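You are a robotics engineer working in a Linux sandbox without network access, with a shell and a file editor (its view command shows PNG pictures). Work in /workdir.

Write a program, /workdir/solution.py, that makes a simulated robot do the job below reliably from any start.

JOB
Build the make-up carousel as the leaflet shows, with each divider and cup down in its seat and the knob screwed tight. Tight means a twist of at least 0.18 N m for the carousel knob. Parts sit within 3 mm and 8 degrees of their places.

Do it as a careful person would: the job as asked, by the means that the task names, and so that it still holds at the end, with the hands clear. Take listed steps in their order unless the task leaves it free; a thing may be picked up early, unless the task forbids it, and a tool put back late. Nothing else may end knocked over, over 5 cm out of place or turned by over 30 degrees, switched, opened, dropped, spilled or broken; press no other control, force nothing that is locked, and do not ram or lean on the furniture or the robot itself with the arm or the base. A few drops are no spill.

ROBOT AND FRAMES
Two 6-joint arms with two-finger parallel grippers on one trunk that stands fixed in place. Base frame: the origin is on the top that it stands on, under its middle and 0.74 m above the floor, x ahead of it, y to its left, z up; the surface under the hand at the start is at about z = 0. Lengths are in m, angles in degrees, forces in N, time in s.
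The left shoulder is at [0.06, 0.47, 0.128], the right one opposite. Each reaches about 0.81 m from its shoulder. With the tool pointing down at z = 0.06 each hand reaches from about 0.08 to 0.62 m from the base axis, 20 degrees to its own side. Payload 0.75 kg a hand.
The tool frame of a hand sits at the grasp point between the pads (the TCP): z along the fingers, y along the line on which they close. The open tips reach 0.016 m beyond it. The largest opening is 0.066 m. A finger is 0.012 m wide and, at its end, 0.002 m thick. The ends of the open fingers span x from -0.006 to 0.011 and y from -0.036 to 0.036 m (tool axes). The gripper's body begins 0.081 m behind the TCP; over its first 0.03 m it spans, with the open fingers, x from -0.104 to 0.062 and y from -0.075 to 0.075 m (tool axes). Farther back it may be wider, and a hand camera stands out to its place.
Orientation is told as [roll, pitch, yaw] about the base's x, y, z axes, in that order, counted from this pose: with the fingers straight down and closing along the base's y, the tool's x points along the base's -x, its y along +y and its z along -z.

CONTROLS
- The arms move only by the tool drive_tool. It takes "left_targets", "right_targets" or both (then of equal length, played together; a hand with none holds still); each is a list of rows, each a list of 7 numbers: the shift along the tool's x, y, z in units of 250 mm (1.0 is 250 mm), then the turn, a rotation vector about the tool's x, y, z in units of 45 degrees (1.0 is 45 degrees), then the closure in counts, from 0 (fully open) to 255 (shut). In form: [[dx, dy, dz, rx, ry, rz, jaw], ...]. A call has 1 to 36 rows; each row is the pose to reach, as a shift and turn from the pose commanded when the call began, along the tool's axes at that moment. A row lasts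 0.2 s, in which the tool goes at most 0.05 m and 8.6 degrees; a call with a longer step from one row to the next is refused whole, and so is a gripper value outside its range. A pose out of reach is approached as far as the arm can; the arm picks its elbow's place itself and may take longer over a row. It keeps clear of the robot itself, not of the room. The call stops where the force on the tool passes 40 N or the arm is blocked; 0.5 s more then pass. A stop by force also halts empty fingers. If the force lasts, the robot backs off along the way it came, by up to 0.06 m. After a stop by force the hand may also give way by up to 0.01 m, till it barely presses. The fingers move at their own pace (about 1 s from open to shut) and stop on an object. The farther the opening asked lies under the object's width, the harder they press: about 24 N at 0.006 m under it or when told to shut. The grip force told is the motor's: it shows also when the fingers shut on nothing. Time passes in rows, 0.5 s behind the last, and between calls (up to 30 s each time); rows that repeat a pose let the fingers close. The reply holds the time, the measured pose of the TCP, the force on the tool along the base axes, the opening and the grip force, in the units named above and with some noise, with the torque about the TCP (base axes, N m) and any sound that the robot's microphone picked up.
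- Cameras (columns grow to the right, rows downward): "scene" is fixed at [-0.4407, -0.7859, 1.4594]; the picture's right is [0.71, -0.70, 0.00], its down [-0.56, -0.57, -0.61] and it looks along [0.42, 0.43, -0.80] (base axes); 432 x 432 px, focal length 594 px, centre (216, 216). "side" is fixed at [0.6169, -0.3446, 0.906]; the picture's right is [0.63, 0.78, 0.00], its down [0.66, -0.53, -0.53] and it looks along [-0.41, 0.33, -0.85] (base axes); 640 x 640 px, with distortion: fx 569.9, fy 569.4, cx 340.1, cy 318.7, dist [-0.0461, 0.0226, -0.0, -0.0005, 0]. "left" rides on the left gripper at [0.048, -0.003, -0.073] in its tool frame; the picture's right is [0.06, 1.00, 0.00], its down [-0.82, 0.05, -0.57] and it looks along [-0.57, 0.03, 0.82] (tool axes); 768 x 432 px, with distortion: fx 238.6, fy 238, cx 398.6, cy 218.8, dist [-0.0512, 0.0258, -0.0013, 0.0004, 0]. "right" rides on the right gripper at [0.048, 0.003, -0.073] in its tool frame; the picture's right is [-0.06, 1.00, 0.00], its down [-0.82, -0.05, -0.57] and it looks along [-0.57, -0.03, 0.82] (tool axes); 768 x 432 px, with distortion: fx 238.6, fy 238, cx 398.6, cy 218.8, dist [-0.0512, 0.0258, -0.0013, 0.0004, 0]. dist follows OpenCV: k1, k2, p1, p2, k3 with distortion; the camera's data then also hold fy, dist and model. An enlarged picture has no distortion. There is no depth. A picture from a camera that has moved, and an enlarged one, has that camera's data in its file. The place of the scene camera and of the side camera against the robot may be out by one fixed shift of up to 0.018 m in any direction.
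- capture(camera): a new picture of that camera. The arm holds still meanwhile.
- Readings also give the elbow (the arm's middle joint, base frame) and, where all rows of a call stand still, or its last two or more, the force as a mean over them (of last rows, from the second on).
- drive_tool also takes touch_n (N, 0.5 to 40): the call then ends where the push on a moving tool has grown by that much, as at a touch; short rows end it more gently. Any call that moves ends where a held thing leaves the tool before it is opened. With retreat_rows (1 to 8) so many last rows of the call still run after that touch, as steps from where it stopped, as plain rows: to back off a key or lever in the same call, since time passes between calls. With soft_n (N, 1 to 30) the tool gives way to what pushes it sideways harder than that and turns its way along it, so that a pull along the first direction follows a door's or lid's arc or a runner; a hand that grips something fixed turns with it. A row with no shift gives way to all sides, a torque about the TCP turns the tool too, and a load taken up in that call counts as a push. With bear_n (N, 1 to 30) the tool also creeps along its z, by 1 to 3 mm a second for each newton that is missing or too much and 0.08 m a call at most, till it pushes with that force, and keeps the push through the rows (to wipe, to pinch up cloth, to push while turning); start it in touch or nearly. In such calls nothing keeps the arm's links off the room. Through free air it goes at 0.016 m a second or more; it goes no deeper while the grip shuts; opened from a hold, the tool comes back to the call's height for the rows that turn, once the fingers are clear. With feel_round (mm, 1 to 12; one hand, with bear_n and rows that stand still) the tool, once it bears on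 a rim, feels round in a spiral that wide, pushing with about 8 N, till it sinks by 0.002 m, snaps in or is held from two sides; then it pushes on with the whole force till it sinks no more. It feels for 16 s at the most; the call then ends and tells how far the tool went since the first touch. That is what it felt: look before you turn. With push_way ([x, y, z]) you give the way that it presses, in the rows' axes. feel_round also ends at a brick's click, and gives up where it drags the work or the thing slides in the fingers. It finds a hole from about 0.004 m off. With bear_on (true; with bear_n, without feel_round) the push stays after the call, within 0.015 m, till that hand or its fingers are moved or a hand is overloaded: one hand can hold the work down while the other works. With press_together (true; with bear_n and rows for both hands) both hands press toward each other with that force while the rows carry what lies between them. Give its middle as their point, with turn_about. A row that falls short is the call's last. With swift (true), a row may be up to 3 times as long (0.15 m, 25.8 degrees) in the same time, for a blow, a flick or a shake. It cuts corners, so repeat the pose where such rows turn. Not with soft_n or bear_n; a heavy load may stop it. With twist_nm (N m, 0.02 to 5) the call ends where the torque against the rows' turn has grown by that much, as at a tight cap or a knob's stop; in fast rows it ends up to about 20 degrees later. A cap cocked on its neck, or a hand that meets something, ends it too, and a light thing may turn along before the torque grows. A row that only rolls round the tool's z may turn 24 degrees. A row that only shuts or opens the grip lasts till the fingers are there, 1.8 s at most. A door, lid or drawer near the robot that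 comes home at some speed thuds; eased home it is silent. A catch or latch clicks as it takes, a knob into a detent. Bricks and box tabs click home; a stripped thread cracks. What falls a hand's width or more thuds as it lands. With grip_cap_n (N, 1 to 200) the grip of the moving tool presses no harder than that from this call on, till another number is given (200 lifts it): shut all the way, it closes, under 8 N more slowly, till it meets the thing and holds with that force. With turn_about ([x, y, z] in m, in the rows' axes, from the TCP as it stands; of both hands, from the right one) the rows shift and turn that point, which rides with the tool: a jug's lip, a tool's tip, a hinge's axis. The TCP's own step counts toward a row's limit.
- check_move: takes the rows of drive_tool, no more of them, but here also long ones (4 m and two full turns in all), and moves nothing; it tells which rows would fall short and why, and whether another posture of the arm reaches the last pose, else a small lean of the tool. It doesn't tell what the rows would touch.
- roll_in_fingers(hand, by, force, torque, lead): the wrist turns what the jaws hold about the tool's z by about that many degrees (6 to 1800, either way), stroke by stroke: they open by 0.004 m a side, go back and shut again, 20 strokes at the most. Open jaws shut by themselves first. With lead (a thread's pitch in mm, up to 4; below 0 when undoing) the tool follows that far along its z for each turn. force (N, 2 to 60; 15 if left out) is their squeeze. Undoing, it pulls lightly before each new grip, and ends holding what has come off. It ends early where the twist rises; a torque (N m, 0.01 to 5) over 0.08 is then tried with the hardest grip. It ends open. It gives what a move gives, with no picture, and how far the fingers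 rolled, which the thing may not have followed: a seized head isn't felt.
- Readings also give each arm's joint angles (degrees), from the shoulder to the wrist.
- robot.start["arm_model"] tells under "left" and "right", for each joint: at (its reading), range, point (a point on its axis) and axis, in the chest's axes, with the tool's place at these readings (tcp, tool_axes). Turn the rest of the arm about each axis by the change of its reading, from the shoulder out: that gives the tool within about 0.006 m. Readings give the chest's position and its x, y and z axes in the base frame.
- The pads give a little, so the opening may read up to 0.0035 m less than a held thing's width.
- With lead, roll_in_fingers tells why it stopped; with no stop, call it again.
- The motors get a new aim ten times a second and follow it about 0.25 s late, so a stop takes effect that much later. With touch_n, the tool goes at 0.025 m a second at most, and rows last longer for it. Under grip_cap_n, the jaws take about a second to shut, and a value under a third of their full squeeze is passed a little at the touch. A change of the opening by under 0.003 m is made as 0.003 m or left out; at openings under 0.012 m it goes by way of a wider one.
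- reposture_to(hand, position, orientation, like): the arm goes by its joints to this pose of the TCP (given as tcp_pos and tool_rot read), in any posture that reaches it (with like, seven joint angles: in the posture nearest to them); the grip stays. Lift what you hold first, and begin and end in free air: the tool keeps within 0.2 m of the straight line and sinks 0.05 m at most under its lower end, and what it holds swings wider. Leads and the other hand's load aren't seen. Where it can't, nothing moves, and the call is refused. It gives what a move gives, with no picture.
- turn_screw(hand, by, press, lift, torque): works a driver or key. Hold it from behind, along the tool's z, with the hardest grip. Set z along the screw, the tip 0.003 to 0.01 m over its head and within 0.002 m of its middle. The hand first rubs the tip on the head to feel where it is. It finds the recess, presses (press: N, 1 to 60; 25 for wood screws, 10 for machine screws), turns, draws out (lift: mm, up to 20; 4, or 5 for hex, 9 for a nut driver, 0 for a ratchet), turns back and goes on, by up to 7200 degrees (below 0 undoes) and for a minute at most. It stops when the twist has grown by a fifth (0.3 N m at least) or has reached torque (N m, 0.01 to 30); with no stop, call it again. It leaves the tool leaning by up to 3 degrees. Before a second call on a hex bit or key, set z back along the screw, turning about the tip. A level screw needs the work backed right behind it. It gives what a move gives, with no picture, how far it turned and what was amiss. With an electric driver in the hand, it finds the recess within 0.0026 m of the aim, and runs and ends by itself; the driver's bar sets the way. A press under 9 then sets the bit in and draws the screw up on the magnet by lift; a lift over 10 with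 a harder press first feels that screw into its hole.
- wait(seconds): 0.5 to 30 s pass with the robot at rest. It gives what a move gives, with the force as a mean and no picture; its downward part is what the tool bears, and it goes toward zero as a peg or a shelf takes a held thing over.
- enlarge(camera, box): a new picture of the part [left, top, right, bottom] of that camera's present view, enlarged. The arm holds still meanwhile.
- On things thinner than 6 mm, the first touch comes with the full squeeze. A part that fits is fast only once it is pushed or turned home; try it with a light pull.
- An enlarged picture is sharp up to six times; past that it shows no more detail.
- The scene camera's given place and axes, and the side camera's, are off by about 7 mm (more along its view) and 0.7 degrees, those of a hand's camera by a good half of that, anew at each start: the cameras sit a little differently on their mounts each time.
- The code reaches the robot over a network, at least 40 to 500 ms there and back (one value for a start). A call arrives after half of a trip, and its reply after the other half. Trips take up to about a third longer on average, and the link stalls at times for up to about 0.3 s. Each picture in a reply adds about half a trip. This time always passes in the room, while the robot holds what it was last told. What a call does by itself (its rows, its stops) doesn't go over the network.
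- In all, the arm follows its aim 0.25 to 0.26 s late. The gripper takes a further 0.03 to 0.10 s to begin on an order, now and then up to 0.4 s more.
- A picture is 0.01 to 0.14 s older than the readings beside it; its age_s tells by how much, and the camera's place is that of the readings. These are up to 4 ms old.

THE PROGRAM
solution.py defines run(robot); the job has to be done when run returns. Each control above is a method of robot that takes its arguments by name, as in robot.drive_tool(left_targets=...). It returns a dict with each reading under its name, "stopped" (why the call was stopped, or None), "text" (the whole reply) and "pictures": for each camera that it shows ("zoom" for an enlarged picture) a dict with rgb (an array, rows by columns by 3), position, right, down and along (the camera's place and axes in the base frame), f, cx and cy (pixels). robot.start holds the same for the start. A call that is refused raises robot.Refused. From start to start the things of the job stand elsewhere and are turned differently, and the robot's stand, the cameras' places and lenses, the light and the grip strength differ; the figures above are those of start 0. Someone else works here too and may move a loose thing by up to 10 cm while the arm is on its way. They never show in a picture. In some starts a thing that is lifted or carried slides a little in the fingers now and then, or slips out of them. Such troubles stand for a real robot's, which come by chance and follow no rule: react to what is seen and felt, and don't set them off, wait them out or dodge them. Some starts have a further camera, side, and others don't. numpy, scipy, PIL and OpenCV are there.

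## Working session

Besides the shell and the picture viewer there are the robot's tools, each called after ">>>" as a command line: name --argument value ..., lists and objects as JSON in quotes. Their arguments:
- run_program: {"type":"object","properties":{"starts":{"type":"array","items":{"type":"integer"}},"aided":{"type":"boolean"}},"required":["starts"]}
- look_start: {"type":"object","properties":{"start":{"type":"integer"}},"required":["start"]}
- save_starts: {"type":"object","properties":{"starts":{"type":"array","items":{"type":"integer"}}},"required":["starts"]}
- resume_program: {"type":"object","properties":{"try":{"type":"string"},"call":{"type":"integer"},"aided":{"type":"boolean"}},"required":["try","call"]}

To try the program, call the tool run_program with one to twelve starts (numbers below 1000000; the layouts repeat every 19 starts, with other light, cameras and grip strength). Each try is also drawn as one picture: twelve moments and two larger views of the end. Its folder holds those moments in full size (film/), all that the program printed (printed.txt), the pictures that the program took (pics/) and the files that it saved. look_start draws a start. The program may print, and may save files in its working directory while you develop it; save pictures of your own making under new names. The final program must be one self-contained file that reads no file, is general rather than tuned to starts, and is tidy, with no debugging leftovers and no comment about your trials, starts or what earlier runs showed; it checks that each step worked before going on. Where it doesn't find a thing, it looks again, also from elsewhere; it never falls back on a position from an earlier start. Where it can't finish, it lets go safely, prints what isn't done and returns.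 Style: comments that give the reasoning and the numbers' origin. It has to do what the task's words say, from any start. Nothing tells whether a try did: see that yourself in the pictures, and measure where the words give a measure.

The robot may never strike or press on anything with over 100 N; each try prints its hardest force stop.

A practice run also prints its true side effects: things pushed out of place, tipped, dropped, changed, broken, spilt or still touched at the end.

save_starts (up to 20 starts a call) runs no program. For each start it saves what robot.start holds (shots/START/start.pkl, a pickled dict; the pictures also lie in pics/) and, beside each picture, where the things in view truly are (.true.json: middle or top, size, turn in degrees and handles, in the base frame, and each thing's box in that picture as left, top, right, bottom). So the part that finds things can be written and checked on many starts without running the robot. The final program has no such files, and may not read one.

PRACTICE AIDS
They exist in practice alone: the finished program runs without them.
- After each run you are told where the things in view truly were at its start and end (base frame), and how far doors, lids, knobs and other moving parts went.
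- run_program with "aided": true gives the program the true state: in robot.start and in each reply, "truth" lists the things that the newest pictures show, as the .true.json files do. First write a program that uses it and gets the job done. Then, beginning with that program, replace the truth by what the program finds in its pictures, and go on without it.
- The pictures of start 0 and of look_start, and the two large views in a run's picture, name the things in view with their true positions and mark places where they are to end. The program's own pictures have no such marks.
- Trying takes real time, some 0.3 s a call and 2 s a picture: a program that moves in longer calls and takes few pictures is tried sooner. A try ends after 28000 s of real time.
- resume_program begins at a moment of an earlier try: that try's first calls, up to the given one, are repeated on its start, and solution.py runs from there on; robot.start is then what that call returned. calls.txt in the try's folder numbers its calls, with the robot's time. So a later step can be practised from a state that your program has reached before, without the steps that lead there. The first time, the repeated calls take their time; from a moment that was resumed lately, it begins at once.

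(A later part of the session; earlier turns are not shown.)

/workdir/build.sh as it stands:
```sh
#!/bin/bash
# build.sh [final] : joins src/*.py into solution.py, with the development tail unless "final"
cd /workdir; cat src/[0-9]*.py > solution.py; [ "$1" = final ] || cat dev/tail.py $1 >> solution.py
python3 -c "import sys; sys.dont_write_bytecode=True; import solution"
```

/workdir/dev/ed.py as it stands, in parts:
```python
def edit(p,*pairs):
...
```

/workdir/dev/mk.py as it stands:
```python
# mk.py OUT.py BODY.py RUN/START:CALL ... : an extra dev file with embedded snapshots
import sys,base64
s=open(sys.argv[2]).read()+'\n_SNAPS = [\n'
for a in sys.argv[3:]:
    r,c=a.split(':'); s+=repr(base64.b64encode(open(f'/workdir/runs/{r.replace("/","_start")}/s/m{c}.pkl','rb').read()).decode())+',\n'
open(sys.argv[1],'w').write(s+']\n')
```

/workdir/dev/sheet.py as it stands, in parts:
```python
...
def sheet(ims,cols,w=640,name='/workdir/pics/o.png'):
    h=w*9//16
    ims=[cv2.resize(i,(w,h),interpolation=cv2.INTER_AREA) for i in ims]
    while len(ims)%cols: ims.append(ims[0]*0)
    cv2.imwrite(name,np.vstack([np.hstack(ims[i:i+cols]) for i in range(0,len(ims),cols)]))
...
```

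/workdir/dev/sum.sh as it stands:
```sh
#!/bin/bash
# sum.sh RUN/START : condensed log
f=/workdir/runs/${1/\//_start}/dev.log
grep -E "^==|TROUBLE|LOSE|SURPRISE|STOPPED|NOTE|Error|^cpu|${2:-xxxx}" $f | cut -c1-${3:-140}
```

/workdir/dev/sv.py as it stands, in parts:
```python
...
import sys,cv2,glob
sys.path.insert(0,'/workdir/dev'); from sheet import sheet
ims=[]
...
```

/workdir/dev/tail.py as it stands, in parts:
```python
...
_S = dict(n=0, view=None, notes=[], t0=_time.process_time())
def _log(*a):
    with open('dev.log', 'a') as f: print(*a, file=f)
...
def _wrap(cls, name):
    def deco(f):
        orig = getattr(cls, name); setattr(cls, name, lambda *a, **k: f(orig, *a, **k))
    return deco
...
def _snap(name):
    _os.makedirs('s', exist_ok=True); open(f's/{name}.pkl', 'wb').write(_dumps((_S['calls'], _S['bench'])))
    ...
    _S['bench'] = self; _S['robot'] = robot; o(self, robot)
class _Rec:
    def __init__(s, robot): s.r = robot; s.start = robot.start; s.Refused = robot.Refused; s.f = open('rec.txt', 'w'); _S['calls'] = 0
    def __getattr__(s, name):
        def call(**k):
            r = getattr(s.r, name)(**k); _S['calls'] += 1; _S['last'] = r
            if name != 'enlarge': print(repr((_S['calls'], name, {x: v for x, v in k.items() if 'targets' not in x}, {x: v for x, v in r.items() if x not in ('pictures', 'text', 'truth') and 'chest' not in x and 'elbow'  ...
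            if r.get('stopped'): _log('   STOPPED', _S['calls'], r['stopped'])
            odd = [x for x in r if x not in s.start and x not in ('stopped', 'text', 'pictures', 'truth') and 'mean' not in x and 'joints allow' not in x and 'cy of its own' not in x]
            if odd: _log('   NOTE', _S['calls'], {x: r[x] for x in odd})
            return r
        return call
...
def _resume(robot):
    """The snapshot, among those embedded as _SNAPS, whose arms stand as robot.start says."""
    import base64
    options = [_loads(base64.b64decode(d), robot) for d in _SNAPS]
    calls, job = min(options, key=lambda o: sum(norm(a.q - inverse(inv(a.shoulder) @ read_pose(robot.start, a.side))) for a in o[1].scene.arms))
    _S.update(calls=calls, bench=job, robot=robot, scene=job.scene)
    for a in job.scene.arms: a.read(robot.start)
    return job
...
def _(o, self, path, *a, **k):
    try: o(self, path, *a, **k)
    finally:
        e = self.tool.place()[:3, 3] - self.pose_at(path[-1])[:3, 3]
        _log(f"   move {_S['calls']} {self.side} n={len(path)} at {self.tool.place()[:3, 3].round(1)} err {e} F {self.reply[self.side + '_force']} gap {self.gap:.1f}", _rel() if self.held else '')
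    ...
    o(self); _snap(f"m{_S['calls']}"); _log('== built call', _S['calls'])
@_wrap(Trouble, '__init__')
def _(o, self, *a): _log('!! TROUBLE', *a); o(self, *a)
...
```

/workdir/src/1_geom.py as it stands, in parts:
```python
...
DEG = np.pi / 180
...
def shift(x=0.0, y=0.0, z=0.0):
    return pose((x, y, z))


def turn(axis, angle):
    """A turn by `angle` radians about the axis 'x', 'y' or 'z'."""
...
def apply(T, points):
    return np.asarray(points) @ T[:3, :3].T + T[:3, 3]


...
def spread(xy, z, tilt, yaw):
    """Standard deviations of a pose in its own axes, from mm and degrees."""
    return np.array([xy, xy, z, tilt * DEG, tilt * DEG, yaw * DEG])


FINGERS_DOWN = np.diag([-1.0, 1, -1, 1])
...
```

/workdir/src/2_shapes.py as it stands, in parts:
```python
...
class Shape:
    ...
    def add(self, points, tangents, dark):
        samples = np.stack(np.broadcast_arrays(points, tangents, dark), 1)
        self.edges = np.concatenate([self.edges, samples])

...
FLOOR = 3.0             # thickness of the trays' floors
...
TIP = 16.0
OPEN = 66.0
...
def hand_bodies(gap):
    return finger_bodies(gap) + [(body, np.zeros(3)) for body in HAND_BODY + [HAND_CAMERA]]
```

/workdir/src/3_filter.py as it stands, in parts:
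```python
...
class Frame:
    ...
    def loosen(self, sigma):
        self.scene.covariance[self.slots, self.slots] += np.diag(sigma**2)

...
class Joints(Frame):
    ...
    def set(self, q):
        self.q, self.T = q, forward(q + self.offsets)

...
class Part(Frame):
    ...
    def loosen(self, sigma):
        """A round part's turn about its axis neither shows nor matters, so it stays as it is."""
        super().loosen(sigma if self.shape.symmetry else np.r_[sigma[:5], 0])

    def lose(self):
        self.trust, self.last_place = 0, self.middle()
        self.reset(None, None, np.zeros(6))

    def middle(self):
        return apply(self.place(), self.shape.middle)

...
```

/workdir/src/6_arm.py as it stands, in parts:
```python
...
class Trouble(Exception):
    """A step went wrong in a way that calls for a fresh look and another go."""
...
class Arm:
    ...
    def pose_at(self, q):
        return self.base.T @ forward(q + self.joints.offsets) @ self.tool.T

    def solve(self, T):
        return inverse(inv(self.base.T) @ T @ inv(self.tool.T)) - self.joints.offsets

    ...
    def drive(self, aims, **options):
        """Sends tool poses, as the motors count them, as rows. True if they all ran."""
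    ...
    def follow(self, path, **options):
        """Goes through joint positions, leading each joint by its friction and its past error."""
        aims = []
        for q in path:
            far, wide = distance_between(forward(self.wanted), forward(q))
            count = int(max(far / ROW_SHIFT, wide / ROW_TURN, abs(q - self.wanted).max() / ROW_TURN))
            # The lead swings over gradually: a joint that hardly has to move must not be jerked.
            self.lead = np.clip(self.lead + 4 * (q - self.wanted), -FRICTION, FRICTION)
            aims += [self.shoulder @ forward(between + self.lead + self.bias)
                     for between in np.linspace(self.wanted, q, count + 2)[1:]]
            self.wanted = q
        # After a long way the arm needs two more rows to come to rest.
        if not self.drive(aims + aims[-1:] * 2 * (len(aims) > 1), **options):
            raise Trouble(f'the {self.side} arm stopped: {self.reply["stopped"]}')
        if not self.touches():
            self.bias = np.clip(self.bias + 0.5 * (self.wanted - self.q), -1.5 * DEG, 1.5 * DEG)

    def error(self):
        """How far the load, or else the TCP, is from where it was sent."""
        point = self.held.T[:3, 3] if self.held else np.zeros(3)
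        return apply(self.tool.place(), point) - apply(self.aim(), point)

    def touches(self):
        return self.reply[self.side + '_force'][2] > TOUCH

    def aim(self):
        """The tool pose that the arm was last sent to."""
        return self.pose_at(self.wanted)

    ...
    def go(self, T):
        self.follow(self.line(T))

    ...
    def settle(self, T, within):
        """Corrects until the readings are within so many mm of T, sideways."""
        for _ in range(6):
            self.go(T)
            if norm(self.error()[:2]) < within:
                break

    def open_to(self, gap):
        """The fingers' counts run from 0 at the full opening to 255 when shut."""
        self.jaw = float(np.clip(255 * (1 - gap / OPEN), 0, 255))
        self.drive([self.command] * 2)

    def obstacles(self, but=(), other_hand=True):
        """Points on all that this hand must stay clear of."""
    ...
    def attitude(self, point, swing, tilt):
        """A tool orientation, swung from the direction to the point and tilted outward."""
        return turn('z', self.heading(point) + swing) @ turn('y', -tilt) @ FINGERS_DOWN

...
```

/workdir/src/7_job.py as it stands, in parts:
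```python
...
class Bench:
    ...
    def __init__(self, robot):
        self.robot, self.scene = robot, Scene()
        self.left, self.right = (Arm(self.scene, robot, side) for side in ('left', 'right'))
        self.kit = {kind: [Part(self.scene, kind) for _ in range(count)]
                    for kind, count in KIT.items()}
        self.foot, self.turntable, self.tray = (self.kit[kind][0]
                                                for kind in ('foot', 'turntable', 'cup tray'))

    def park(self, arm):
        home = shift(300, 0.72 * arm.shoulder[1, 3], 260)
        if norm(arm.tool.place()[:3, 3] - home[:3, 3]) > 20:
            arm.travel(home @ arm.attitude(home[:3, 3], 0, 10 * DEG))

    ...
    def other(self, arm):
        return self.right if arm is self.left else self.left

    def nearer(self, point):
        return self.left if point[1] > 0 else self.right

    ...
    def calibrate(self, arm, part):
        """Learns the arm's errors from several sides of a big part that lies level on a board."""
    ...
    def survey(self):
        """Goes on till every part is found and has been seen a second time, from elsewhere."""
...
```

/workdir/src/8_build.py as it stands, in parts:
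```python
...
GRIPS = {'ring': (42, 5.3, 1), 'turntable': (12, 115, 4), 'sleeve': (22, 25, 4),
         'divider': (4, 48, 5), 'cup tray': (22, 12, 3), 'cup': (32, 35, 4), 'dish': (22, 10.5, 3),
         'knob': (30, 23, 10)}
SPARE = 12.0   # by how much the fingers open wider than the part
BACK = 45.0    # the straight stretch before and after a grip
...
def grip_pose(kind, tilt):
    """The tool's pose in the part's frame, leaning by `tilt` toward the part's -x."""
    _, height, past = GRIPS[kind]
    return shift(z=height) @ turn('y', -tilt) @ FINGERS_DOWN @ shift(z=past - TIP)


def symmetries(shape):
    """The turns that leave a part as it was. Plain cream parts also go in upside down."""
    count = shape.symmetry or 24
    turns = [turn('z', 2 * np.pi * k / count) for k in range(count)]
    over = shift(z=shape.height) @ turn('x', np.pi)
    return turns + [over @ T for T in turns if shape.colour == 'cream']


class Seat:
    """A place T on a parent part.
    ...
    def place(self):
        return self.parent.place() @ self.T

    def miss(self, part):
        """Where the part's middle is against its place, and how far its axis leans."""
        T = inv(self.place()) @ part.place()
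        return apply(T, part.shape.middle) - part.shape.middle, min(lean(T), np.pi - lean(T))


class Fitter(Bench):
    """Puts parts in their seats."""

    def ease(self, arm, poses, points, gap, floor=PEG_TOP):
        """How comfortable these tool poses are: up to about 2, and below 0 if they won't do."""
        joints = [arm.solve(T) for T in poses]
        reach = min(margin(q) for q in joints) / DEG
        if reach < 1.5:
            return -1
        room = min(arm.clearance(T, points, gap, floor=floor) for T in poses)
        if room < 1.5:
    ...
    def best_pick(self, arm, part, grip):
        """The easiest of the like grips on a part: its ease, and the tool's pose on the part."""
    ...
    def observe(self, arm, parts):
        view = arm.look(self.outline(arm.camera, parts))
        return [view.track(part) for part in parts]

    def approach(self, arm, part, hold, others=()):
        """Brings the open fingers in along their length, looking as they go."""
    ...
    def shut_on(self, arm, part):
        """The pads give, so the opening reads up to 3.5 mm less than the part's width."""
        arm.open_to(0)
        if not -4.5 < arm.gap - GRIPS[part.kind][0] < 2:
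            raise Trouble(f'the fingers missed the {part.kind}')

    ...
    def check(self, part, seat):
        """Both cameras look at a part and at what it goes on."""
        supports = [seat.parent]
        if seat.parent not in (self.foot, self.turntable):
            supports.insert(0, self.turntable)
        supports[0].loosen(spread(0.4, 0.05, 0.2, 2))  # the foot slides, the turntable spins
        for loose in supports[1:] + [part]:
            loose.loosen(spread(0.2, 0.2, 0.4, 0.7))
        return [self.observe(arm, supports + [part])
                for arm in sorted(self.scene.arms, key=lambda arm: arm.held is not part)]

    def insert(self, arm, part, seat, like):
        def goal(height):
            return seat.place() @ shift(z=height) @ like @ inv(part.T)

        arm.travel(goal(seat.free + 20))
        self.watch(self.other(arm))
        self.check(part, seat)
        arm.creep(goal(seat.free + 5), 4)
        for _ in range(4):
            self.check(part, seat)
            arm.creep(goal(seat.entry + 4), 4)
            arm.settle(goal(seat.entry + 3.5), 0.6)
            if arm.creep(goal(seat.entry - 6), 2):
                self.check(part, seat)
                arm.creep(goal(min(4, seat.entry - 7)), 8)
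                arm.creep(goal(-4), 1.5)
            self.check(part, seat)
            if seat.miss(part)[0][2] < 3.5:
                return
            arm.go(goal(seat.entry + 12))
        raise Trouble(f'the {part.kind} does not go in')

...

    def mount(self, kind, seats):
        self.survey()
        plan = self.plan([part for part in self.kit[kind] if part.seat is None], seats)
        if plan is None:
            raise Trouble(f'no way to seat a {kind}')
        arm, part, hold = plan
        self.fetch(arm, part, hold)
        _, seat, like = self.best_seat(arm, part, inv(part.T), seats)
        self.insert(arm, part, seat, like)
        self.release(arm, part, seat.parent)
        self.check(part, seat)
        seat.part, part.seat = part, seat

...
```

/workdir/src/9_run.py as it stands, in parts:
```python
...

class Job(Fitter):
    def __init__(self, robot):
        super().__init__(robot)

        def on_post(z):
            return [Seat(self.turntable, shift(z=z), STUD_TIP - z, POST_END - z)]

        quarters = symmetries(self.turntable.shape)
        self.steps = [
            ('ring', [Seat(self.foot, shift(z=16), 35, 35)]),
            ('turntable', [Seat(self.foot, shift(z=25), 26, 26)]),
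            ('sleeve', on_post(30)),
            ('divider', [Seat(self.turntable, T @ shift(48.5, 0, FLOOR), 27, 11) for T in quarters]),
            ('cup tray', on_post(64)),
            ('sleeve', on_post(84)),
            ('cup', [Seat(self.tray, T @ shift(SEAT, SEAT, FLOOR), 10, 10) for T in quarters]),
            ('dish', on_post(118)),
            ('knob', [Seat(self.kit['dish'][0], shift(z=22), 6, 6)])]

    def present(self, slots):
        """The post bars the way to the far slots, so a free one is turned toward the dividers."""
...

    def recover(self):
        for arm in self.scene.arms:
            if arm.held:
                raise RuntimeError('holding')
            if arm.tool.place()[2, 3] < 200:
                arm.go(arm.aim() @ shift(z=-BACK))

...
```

```bash
cd /workdir; cat > /tmp/e.py <<'EOF'
import sys; sys.path.insert(0,'/workdir/dev'); from ed import edit
edit('src/6_arm.py',
 ('''        """Goes through joint positions, leading each joint by its friction and its past error."""
''','''        """Goes through joint positions, leading each joint by its friction and its past error.

        False if it ends early at the twist that the options ask for.
        """
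'''),
 (("        if not self.drive(aims + aims[-1:]","    def error("),'''        through = self.drive(aims + aims[-1:] * 2 * (len(aims) > 1), **options)
        if self.held and not self.grips(self.held):
            raise Trouble(f'the {self.held.kind} has slipped out')
        if not through and 'torque' not in str(self.reply['stopped']):
            raise Trouble(f'the {self.side} arm stopped: {self.reply["stopped"]}')
        if not self.touches():
            self.bias = np.clip(self.bias + 0.5 * (self.wanted - self.q), -1.5 * DEG, 1.5 * DEG)
        return through

    def grips(self, part):
        return self.gap > 0.4 * GRIPS[part.kind][0]

'''))
edit('src/8_build.py',
 ("""        if not -4.5 < arm.gap - GRIPS[part.kind][0] < 2:
""","""        if not (arm.grips(part) and -4.5 < arm.gap - GRIPS[part.kind][0] < 2):
"""),
 ("""    def mount(self, kind, seats):
        self.survey()
        plan = self.plan([part for part in self.kit[kind] if part.seat is None], seats)
""","""    def mount(self, kind, seats):
        self.survey()
        loose = [part for part in self.kit[kind] if part.seat is None]
        plan = self.plan([part for part in loose if part.parent] or loose, seats)
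"""),
 ("""        self.check(part, seat)
        seat.part, part.seat = part, seat
""","""        self.check(part, seat)
        if not seat.holds(part):
            raise Trouble(f'the {part.kind} is not down in its seat')
        seat.part, part.seat = part, seat
"""),
 ("""

class Fitter""","""
    def holds(self, part):
        \"\"\"The job's limits of 3 mm and 8 degrees, less the error of seeing.\"\"\"
        offset, tilt = self.miss(part)
        return norm(offset[:2]) < 2.7 and abs(offset[2]) < 2 and tilt < 6 * DEG


class Fitter"""))
edit('src/9_run.py',
 ("""class Job(Fitter):
""","""PITCH = 1.0           # the knob sinks by this much in a turn
THREAD = 6.0          # and by this much from where it first rests on the stud
STROKE = 150 * DEG    # the wrist rolls this far either way
TIGHT = 0.24          # N m: a third over the job's 0.18; the pads begin to slip at about 0.35


class Job(Fitter):
"""),
 ("""[Seat(self.kit['dish'][0], shift(z=22), 6, 6)])]""","""[Seat(self.dish, shift(z=16 + THREAD), 6, 6)])]"""),
 (("    def recover(self)",None),'''    def steady(self, arm):
        """Pinches the outer end of a divider, so that the turntable can't turn with the knob."""
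        sweep = [apply(self.knob.place() @ like @ grip_pose('knob', 0), body.corners + offset)
                 for like in symmetries(self.knob.shape) for body, offset in hand_bodies(OPEN)]
        points, options = np.vstack([arm.obstacles(other_hand=False)] + sweep), []
        for divider, tilt in itertools.product(self.kit['divider'], range(30, 80, 10)):
            for like in symmetries(divider.shape):
                hold = like @ shift(-20, 0, 29) @ turn('y', -tilt * DEG) @ FINGERS_DOWN @ shift(z=-TIP)
                T = divider.place() @ hold
                options.append((self.ease(arm, [T, T @ shift(z=-BACK)], points, 16), divider, hold))
        ease, divider, hold = max(options, key=lambda option: option[0])
        if ease < 0:
            raise Trouble('no divider is within reach to hold the turntable by')
        self.approach(arm, divider, hold, [self.turntable])
        self.shut_on(arm, divider)

    def over_knob(self, arm, roll):
        """The posture that grips the knob, as upright as the reach allows."""
        _, height, past = GRIPS['knob']
        head = apply(self.knob.place(), [0, 0, height])
        for tilt in np.arange(0, 20, 0.25) * DEG:
            q = arm.solve(shift(*head) @ arm.attitude(head, 0, tilt) @ shift(z=past - TIP))
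            if q[2] > 13 * DEG:
                break
        return np.r_[q[:5], roll]

    def stroke(self, arm, start, angle, step, twist):
        """Grips the knob and turns it, following the thread down. True if the twist stops it."""
        arm.follow([self.over_knob(arm, start)])
        self.turntable.loosen(spread(0.5, 0.1, 0.2, 2))
        self.knob.loosen(spread(0.3, 1, 0.3, 0))
        self.observe(arm, [self.dish, self.knob])
        arm.settle(arm.pose_at(self.over_knob(arm, start)), 0.5)
        self.shut_on(arm, self.knob)
        way = [arm.aim() @ turn('z', a) @ shift(z=PITCH * a / (2 * np.pi))
               for a in np.arange(step, angle, step)]
        stopped = not arm.follow([arm.solve(T) for T in way], twist_nm=twist)
        arm.open_to(GRIPS['knob'][0] + SPARE)
        return stopped

    def fasten(self):
        """Runs the knob down in long strokes, then tightens it in slow ones, which stop exactly."""
        arm = self.nearer(self.knob.middle())
        self.park(arm)
        self.steady(self.other(arm))
        picks = [self.best_pick(arm, self.knob, grip_pose('knob', tilt * DEG)) for tilt in (5, 20)]
        hold = max(picks, key=lambda pick: pick[0])[1]
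        self.approach(arm, self.knob, hold, [self.dish])
        arm.follow([self.over_knob(arm, 0)])
        for _ in range(14):
            if (self.stroke(arm, -STROKE, 2 * STROKE, 4.3 * DEG, 0.1)
                    and self.knob.seat.miss(self.knob)[0][2] < 1.8 - THREAD):
                break
        else:
            raise Trouble('the knob does not run down its thread')
        if not any(self.stroke(arm, 0, 32 * DEG, DEG, twist) for twist in (TIGHT, TIGHT, 0.2)):
            raise Trouble('the knob does not get tight')
        arm.go(self.knob.place() @ hold)
        self.let_go()

    def let_go(self):
        """Opens the empty hands and draws them back along their fingers."""
        for arm in sorted(self.scene.arms, key=lambda arm: -arm.tool.place()[2, 3]):
            if arm.held is None and arm.tool.place()[2, 3] < 220:
                arm.open_to(min(OPEN, max(arm.gap + SPARE * (arm.jaw == 255), 16)))
                arm.go(arm.aim() @ shift(z=-BACK))

    def recover(self):
        for arm in self.scene.arms:
            if arm.held and arm.grips(arm.held):
                raise RuntimeError('holding')
            if arm.held:
                arm.held.lose()
                arm.held = None
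        self.let_go()

    def persist(self, step, *arguments):
        for left in range(4, -1, -1):
            try:
                return step(*arguments)
            except Trouble:
                if not left:
                    raise
                self.recover()

    def fill(self, kind, seats):
        free = [seat for seat in seats if seat.part is None]
        if kind == 'divider':
            self.present(free)
        self.mount(kind, free)

    def build(self):
        for kind, seats in self.steps:
            for _ in seats:
                self.persist(self.fill, kind, seats)
        self.persist(self.fasten)
        for arm in self.scene.arms:
            self.park(arm)


def run(robot):
    job = Job(robot)
    job.park(job.right)
    job.calibrate(job.left, job.turntable)
    job.park(job.left)
    job.calibrate(job.right, job.tray)
    job.survey()
    job.build()
'''))
edit('src/7_job.py',
 (("        self.foot, self.turntable, self.tray = ","\n    def park"),"""        self.foot, self.turntable, self.tray, self.dish, self.knob = (
            self.kit[kind][0] for kind in ('foot', 'turntable', 'cup tray', 'dish', 'knob'))
"""))
edit('dev/tail.py',
 ("""            if r.get('stopped'): _log""","""            for t in _things(r):
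                key = (t['name'], tuple(t['centre']), t.get('tilt'), t.get('yaw'))
                if key not in _S.setdefault('seen', set()):
                    _S['seen'].add(key); print(_S['calls'], t['name'], (1000 * np.array(t['centre'])).round().astype(int).tolist(), 'tilt', t.get('tilt'), 'yaw', t.get('yaw'), file=s.t, flush=True)
            if r.get('stopped'): _log"""),
 ("s.f = open('rec.txt', 'w');","s.f = open('rec.txt', 'w'); s.t = open('truth.txt', 'w');"),
 ("class _Rec:","""def _things(r):
    t = r.get('truth') or []
    if isinstance(t, dict): t = t.get('things') or [x for v in t.values() for x in (v.get('things', []) if isinstance(v, dict) else v if isinstance(v, list) else [])]
    if 'truth' in r and 'shown' not in _S: _S['shown'] = 1; _log('TRUTH', str(r['truth'])[:300])
    return [x for x in t if isinstance(x, dict) and 'centre' in x]
class _Rec:"""),
 ("@_wrap(Trouble, '__init__')","""@_wrap(Job, 'stroke')
def _(o, self, arm, *a):
    r = o(self, arm, *a); _log('== stroke', _S['calls'], r, a[-1], f'q {(arm.q / DEG).round()}', self.knob.seat.miss(self.knob)[0]); return r
@_wrap(Job, 'fasten')
def _(o, self):
    _S['ins'] = None; _snap(f"m{_S['calls']}"); _log('== fasten call', _S['calls']); return o(self)
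@_wrap(Trouble, '__init__')"""))
EOF
python3 /tmp/e.py; cat > dev/x_knob.py <<'EOF'
def _run(robot):
    job = _resume(robot); job.dish, job.knob = job.kit['dish'][0], job.kit['knob'][0]
    job.steps = [('knob', [Seat(job.dish, shift(z=22), 6, 6)])]
    job.build()
EOF
python3 dev/mk.py dev/x.py dev/x_knob.py 020/21:1019; ./build.sh dev/x.py
```

```text
(no output)
```

>>> resume_program --try "020_start21" --call 1019 --aided true

```text
start 21: the program ran to its end; ended at 1989 s after 168 calls; force stops 0; side effects: none; picture: runs/027_start21/film.png
truly, at the start (base frame, m): carousel foot middle [0.252, 0.037, 0.026], turned -83.0 degrees; glide ring middle [0.192, 0.165, 0.011], turned -90.0 degrees; turntable tray middle [0.347, 0.265, 0.079], turned -90.0 degrees; carousel divider middle [0.192, 0.375, 0.035], turned 0.0 degrees; carousel divider middle [0.192, 0.325, 0.035], turned 0.0 degrees; carousel divider middle [0.192, 0.275, 0.035], turned 0.0 degrees; carousel divider middle [0.192, 0.225, 0.035], turned 0.0 degrees; carousel sleeve middle [0.194, -0.071, 0.023], turned 76.0 degrees; cup tray middle [0.358, -0.257, 0.016], turned -90.0 degrees; brush cup middle [0.206, -0.117, 0.029], turned -172.0 degrees; brush cup middle [0.218, -0.177, 0.029], turned 13.0 degrees; brush cup middle [0.18, -0.239, 0.029], turned -90.0 degrees; brush cup middle [0.085, -0.304, 0.023], turned -105.0 degrees; carousel sleeve middle [0.236, -0.264, 0.023], turned -77.0 degrees; ring dish middle [0.408, -0.023, 0.008], turned -5.0 degrees; carousel knob middle [0.406, -0.148, 0.022], turned -32.0 degrees
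truly, at the end (base frame, m): carousel foot middle [0.251, 0.036, 0.026], turned -83.0 degrees; turntable tray middle [0.251, 0.035, 0.098], turned -83.0 degrees; carousel divider middle [0.243, 0.082, 0.057], turned -83.0 degrees; carousel divider middle [0.298, 0.041, 0.057], turned -173.0 degrees; carousel divider middle [0.203, 0.03, 0.057], turned 7.0 degrees; carousel divider middle [0.256, -0.013, 0.057], turned 97.0 degrees; cup tray middle [0.251, 0.036, 0.099], turned 7.0 degrees; brush cup middle [0.29, 0.005, 0.115], turned -134.0 degrees; brush cup middle [0.22, -0.004, 0.115], turned 21.0 degrees; brush cup middle [0.281, 0.075, 0.115], turned -83.0 degrees; brush cup middle [0.211, 0.067, 0.115], turned 23.0 degrees; carousel sleeve middle [0.251, 0.035, 0.126], turned 7.0 degrees; ring dish middle [0.251, 0.035, 0.151], turned 7.0 degrees; carousel knob middle [0.251, 0.035, 0.175], turned 14.0 degrees; turntable board middle [0.292, 0.265, 0.009], turned -90.0 degrees; cup board middle [0.292, -0.205, 0.009], turned -90.0 degrees
```

```bash
cd /workdir; dev/sum.sh 027/21 "TRUTH" 330 | tail -35; grep -E "knob" runs/027_start21/truth.txt | tail; grep divider runs/027_start21/truth.txt | tail -5
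```

```text
== mount knob call 1019
== fetch knob right [ 411. -151.   22.] tilt 20 q [ 49.  30.  98. -30.  32.  60.]
TRUTH [{'name': 'carousel foot', 'centre': [0.252, 0.036, 0.026], 'size': [0.136, 0.136, 0.051], 'yaw': -83.0, 'tilt': 0, 'foot_top_z': [0.0, 0.051]}, {'name': 'turntable tray', 'centre': [0.252, 0.036, 0.098], 'size': [0.17, 0.17, 0.146], 'yaw': -86.0, 'tilt': 0, 'foot_top_z': [0.025, 0.171]}, {'name': '
   SURPRISE knob
== insert knob in hand [-0.45  0.53 -1.46  0.16 -0.1  -0.1 ]
== fasten call 1072
   SURPRISE divider
== stroke 1121 True 0.1 q [-64.  33.  55.  -6.  90. 147.] [-0.11 -0.29 -0.42]
== stroke 1134 True 0.1 q [-64.  33.  55.  -6.  90. 147.] [-0.08 -0.39 -1.21]
== stroke 1142 True 0.1 q [-65.  33.  55.  -6.  90. 147.] [-0.08 -0.39 -1.82]
== stroke 1150 True 0.1 q [-64.  33.  55.  -6.  90. 146.] [-0.06 -0.24 -2.48]
== stroke 1163 True 0.1 q [-64.  33.  55.  -6.  90. 147.] [-0.08  0.02 -3.2 ]
== stroke 1173 True 0.1 q [-65.  33.  56.  -6.  90. 147.] [ 0.02 -0.04 -4.3 ]
== stroke 1179 True 0.24 q [-65.  33.  56.  -6.  90.  31.] [-0.07  0.01 -5.24]
== built call 1187
cpu 12
1162 carousel knob [252, 36, 177] tilt 0 yaw -23.0
1163 carousel knob [251, 36, 176] tilt 0 yaw -23.0
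1165 carousel knob [251, 36, 176] tilt 0 yaw -22.0
1171 carousel knob [251, 35, 176] tilt 0 yaw -176.0
1172 carousel knob [250, 37, 176] tilt 1 yaw 44.0
1173 carousel knob [251, 35, 175] tilt 0 yaw 44.0
1177 carousel knob [250, 35, 175] tilt 0 yaw 44.0
1178 carousel knob [250, 36, 175] tilt 0 yaw 14.0
1179 carousel knob [251, 36, 175] tilt 0 yaw 14.0
1183 carousel knob [251, 35, 175] tilt 0 yaw 14.0
1172 carousel divider [243, 83, 57] tilt 7 yaw -83.0
1172 carousel divider [203, 30, 57] tilt 1 yaw 7.0
1177 carousel divider [203, 30, 57] tilt 0 yaw 7.0
1182 carousel divider [256, -12, 60] tilt 1 yaw 98.0
1183 carousel divider [256, -13, 57] tilt 0 yaw 97.0
```

```bash
cd /workdir; grep divider runs/027_start21/truth.txt | head -24; grep -n "match divider" runs/020_start21/dev.log | tail -5 | cut -c1-170; grep -E "^==" runs/020_start21/dev.log | tail -22
```

```text
1020 carousel divider [247, 84, 57] tilt 4 yaw -86.0
1020 carousel divider [205, 33, 57] tilt 0 yaw 5.0
1020 carousel divider [256, -11, 57] tilt 0 yaw 94.0
1060 carousel divider [205, 33, 58] tilt 1 yaw 5.0
1060 carousel divider [256, -11, 57] tilt 1 yaw 94.0
1064 carousel divider [247, 83, 57] tilt 5 yaw -86.0
1064 carousel divider [206, 33, 57] tilt 0 yaw 5.0
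1065 carousel divider [206, 33, 58] tilt 1 yaw 5.0
1065 carousel divider [257, -11, 57] tilt 1 yaw 94.0
1066 carousel divider [247, 83, 57] tilt 4 yaw -86.0
1066 carousel divider [257, -11, 58] tilt 1 yaw 95.0
1069 carousel divider [246, 83, 57] tilt 6 yaw -86.0
1069 carousel divider [205, 32, 57] tilt 0 yaw 5.0
1069 carousel divider [256, -12, 57] tilt 0 yaw 95.0
1077 carousel divider [300, 39, 57] tilt 0 yaw -175.0
1093 carousel divider [245, 83, 57] tilt 6 yaw -85.0
1093 carousel divider [299, 40, 57] tilt 0 yaw -174.0
1093 carousel divider [204, 31, 57] tilt 0 yaw 6.0
1093 carousel divider [256, -12, 57] tilt 0 yaw 96.0
1094 carousel divider [245, 83, 57] tilt 6 yaw -84.0
1095 carousel divider [244, 83, 57] tilt 6 yaw -84.0
1095 carousel divider [257, -12, 58] tilt 0 yaw 97.0
1104 carousel divider [204, 31, 57] tilt 0 yaw 7.0
1111 carousel divider [257, -12, 59] tilt 0 yaw 97.0
851:   match divider 0.64 n=24 d [ 0.25 -0.15 -0.52  0.42  0.25 -0.4 ] sd [0.64 0.45 0.59 0.38 0.76 0.39]
862:   match divider 0.57 n=55 d [-0.21 -0.13  0.09 -0.12 -0.15  0.04] sd [0.64 0.47 0.6  0.54 0.81 0.54]
865:   match divider 0.66 n=20 d [ 0.14  0.39  0.11 -0.15  0.11 -0.15] sd [0.64 0.46 0.61 0.41 0.8  0.41]
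871:   match divider 0.76 n=84 d [ 0.43 -0.82  0.18 -0.35  0.79 -0.6 ] sd [1.11 1.11 0.85 2.06 2.06 2.07]
874:   match divider 0.82 n=46 d [ 0.08  0.    0.11  0.06 -0.36  0.06] sd [0.96 0.49 0.83 0.42 1.26 0.4 ]
== mount cup tray call 587
== fetch cup tray right [ 362. -259.   16.] tilt 30 q [ 46.  38.  86. -17.  79. -36.]
== insert cup tray in hand [-0.7   0.72 -1.1   0.11 -0.09 -0.06]
== mount sleeve call 660
== fetch sleeve right [ 239. -267.   23.] tilt 20 q [ 59.  -2. 134. -21.  35.  64.]
== insert sleeve in hand [-0.18  0.74 -0.15  0.36  0.03 -0.13]
== mount cup call 741
== fetch cup right [ 183. -241.   28.] tilt 20 q [ 62.  -9. 139.   2.  30.   3.]
== insert cup in hand [-1.22  0.57 -1.02 -0.11 -0.43  0.4 ]
== mount cup call 795
== fetch cup right [ 221. -180.   28.] tilt 20 q [ 61.   5. 125.   1.  30.   4.]
== insert cup in hand [-1.07  0.56 -0.93  0.18 -0.21  0.09]
== mount cup call 853
== fetch cup right [ 209. -120.   28.] tilt 20 q [ 68.  13. 115.  -3.  32.  13.]
== insert cup in hand [-0.11  0.5  -0.78 -0.19 -0.09  0.1 ]
== mount cup call 906
== fetch cup right [  88. -307.   22.] tilt 20 q [105. -11. 142. -20.  57. 119.]
== insert cup in hand [ 0.08  0.59 -1.01  0.06 -0.13 -0.28]
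== mount dish call 964
== fetch dish right [411. -25.   8.] tilt 10 q [ 49.  54.  53.  10.  64. -39.]
== insert dish in hand [-0.41  0.49 -0.26 -0.28 -0.   -0.22]
== built call 1019
```

```bash
cd /workdir; grep -n -E "^-- view|^== (mount|insert|spin)" runs/020_start21/dev.log | awk '/mount divider call 342/{f=1} /call 428/{f=0} f' | cut -c1-80; cat > /tmp/t.py <<'EOF'
import sys,glob,cv2; sys.path.insert(0,'/workdir/dev'); from sheet import sheet
d='/workdir/runs/020_start21'; fs=sorted(glob.glob(d+'/pics/*_zoom.png'),key=lambda f:int(f.split('/')[-1].split('_')[0]))
sheet([cv2.imread(fs[int(n)-1]) for n in sys.argv[1:]],2,768)
EOF
```

```text
528:== mount divider call 342
532:-- view 89 left f=597 call 347 cpu 42
537:-- view 90 left f=536 call 351 cpu 43
547:-- view 91 left f=473 call 360 cpu 43
556:-- view 92 left f=459 call 368 cpu 43
558:== insert divider in hand [ 1.93 -0.66 -1.23 -0.34 -1.5  -0.11]
561:-- view 93 left f=284 call 372 cpu 44
564:-- view 94 right f=514 call 373 cpu 44
572:-- view 95 left f=267 call 378 cpu 44
575:-- view 96 right f=519 call 379 cpu 44
590:-- view 97 left f=246 call 391 cpu 45
593:-- view 98 right f=523 call 392 cpu 45
603:-- view 99 left f=250 call 399 cpu 45
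606:-- view 100 right f=523 call 400 cpu 45
612:-- view 101 left f=301 call 403 cpu 46
615:-- view 102 right f=525 call 404 cpu 46
619:== spin -90 call 404
623:-- view 103 left f=490 call 408 cpu 46
628:-- view 104 left f=431 call 412 cpu 47
638:-- view 105 left f=368 call 421 cpu 47
```

```bash
cd /workdir; rm -f pics/o.png; python3 - <<'EOF'
import sys,glob,cv2; sys.path.insert(0,'/workdir/dev')
d='/workdir/runs/020_start21'; fs=sorted(glob.glob(d+'/pics/*_zoom.png'),key=lambda f:int(f.split('/')[-1].split('_')[0]))
a=cv2.imread(fs[103-1]); b=cv2.imread(fs[102-1])
import numpy as np
g=lambda im:(255*(im/255.)**0.7).astype(np.uint8)
cv2.imwrite('pics/o.png',np.vstack([cv2.resize(g(a),None,fx=1.5,fy=1.5,interpolation=cv2.INTER_CUBIC),cv2.resize(g(b)[40:340,130:640],(1152,678),interpolation=cv2.INTER_CUBIC)]))
EOF
```

```text
(no output)
```

View /workdir/pics/o.png

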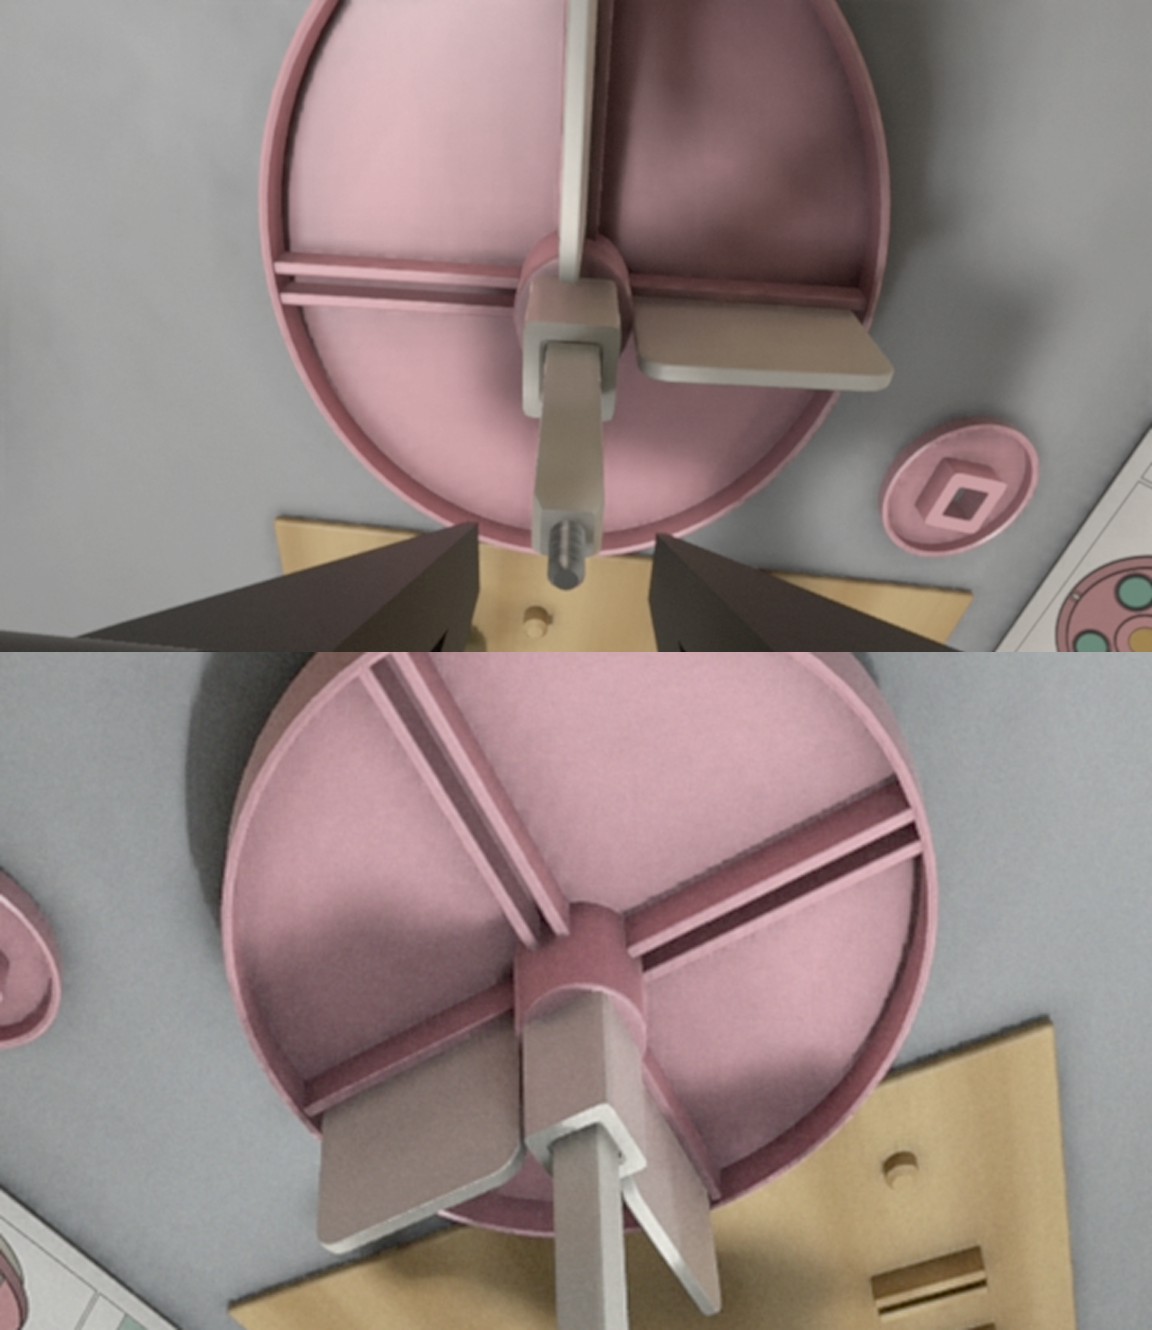

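```bash
cd /workdir; python3 - <<'EOF'
import sys; sys.path.insert(0,'/workdir/dev'); from ed import edit
edit('dev/tail.py',("    try: o(self, path, *a, **k)\n","    try: return o(self, path, *a, **k)\n"))
edit('src/9_run.py',("shift(48.5, 0, FLOOR)","shift(49.3, 0, FLOOR)"))
edit('src/8_build.py',("""        return [self.observe(arm, supports + [part])
""","""        return [self.observe(arm, supports + [part])
"""))
EOF
./build.sh; df -h /workdir | tail -1; du -sh runs
```

```text
/dev/vda        252G  2.9G   79G   4% /
1.4G	runs
```

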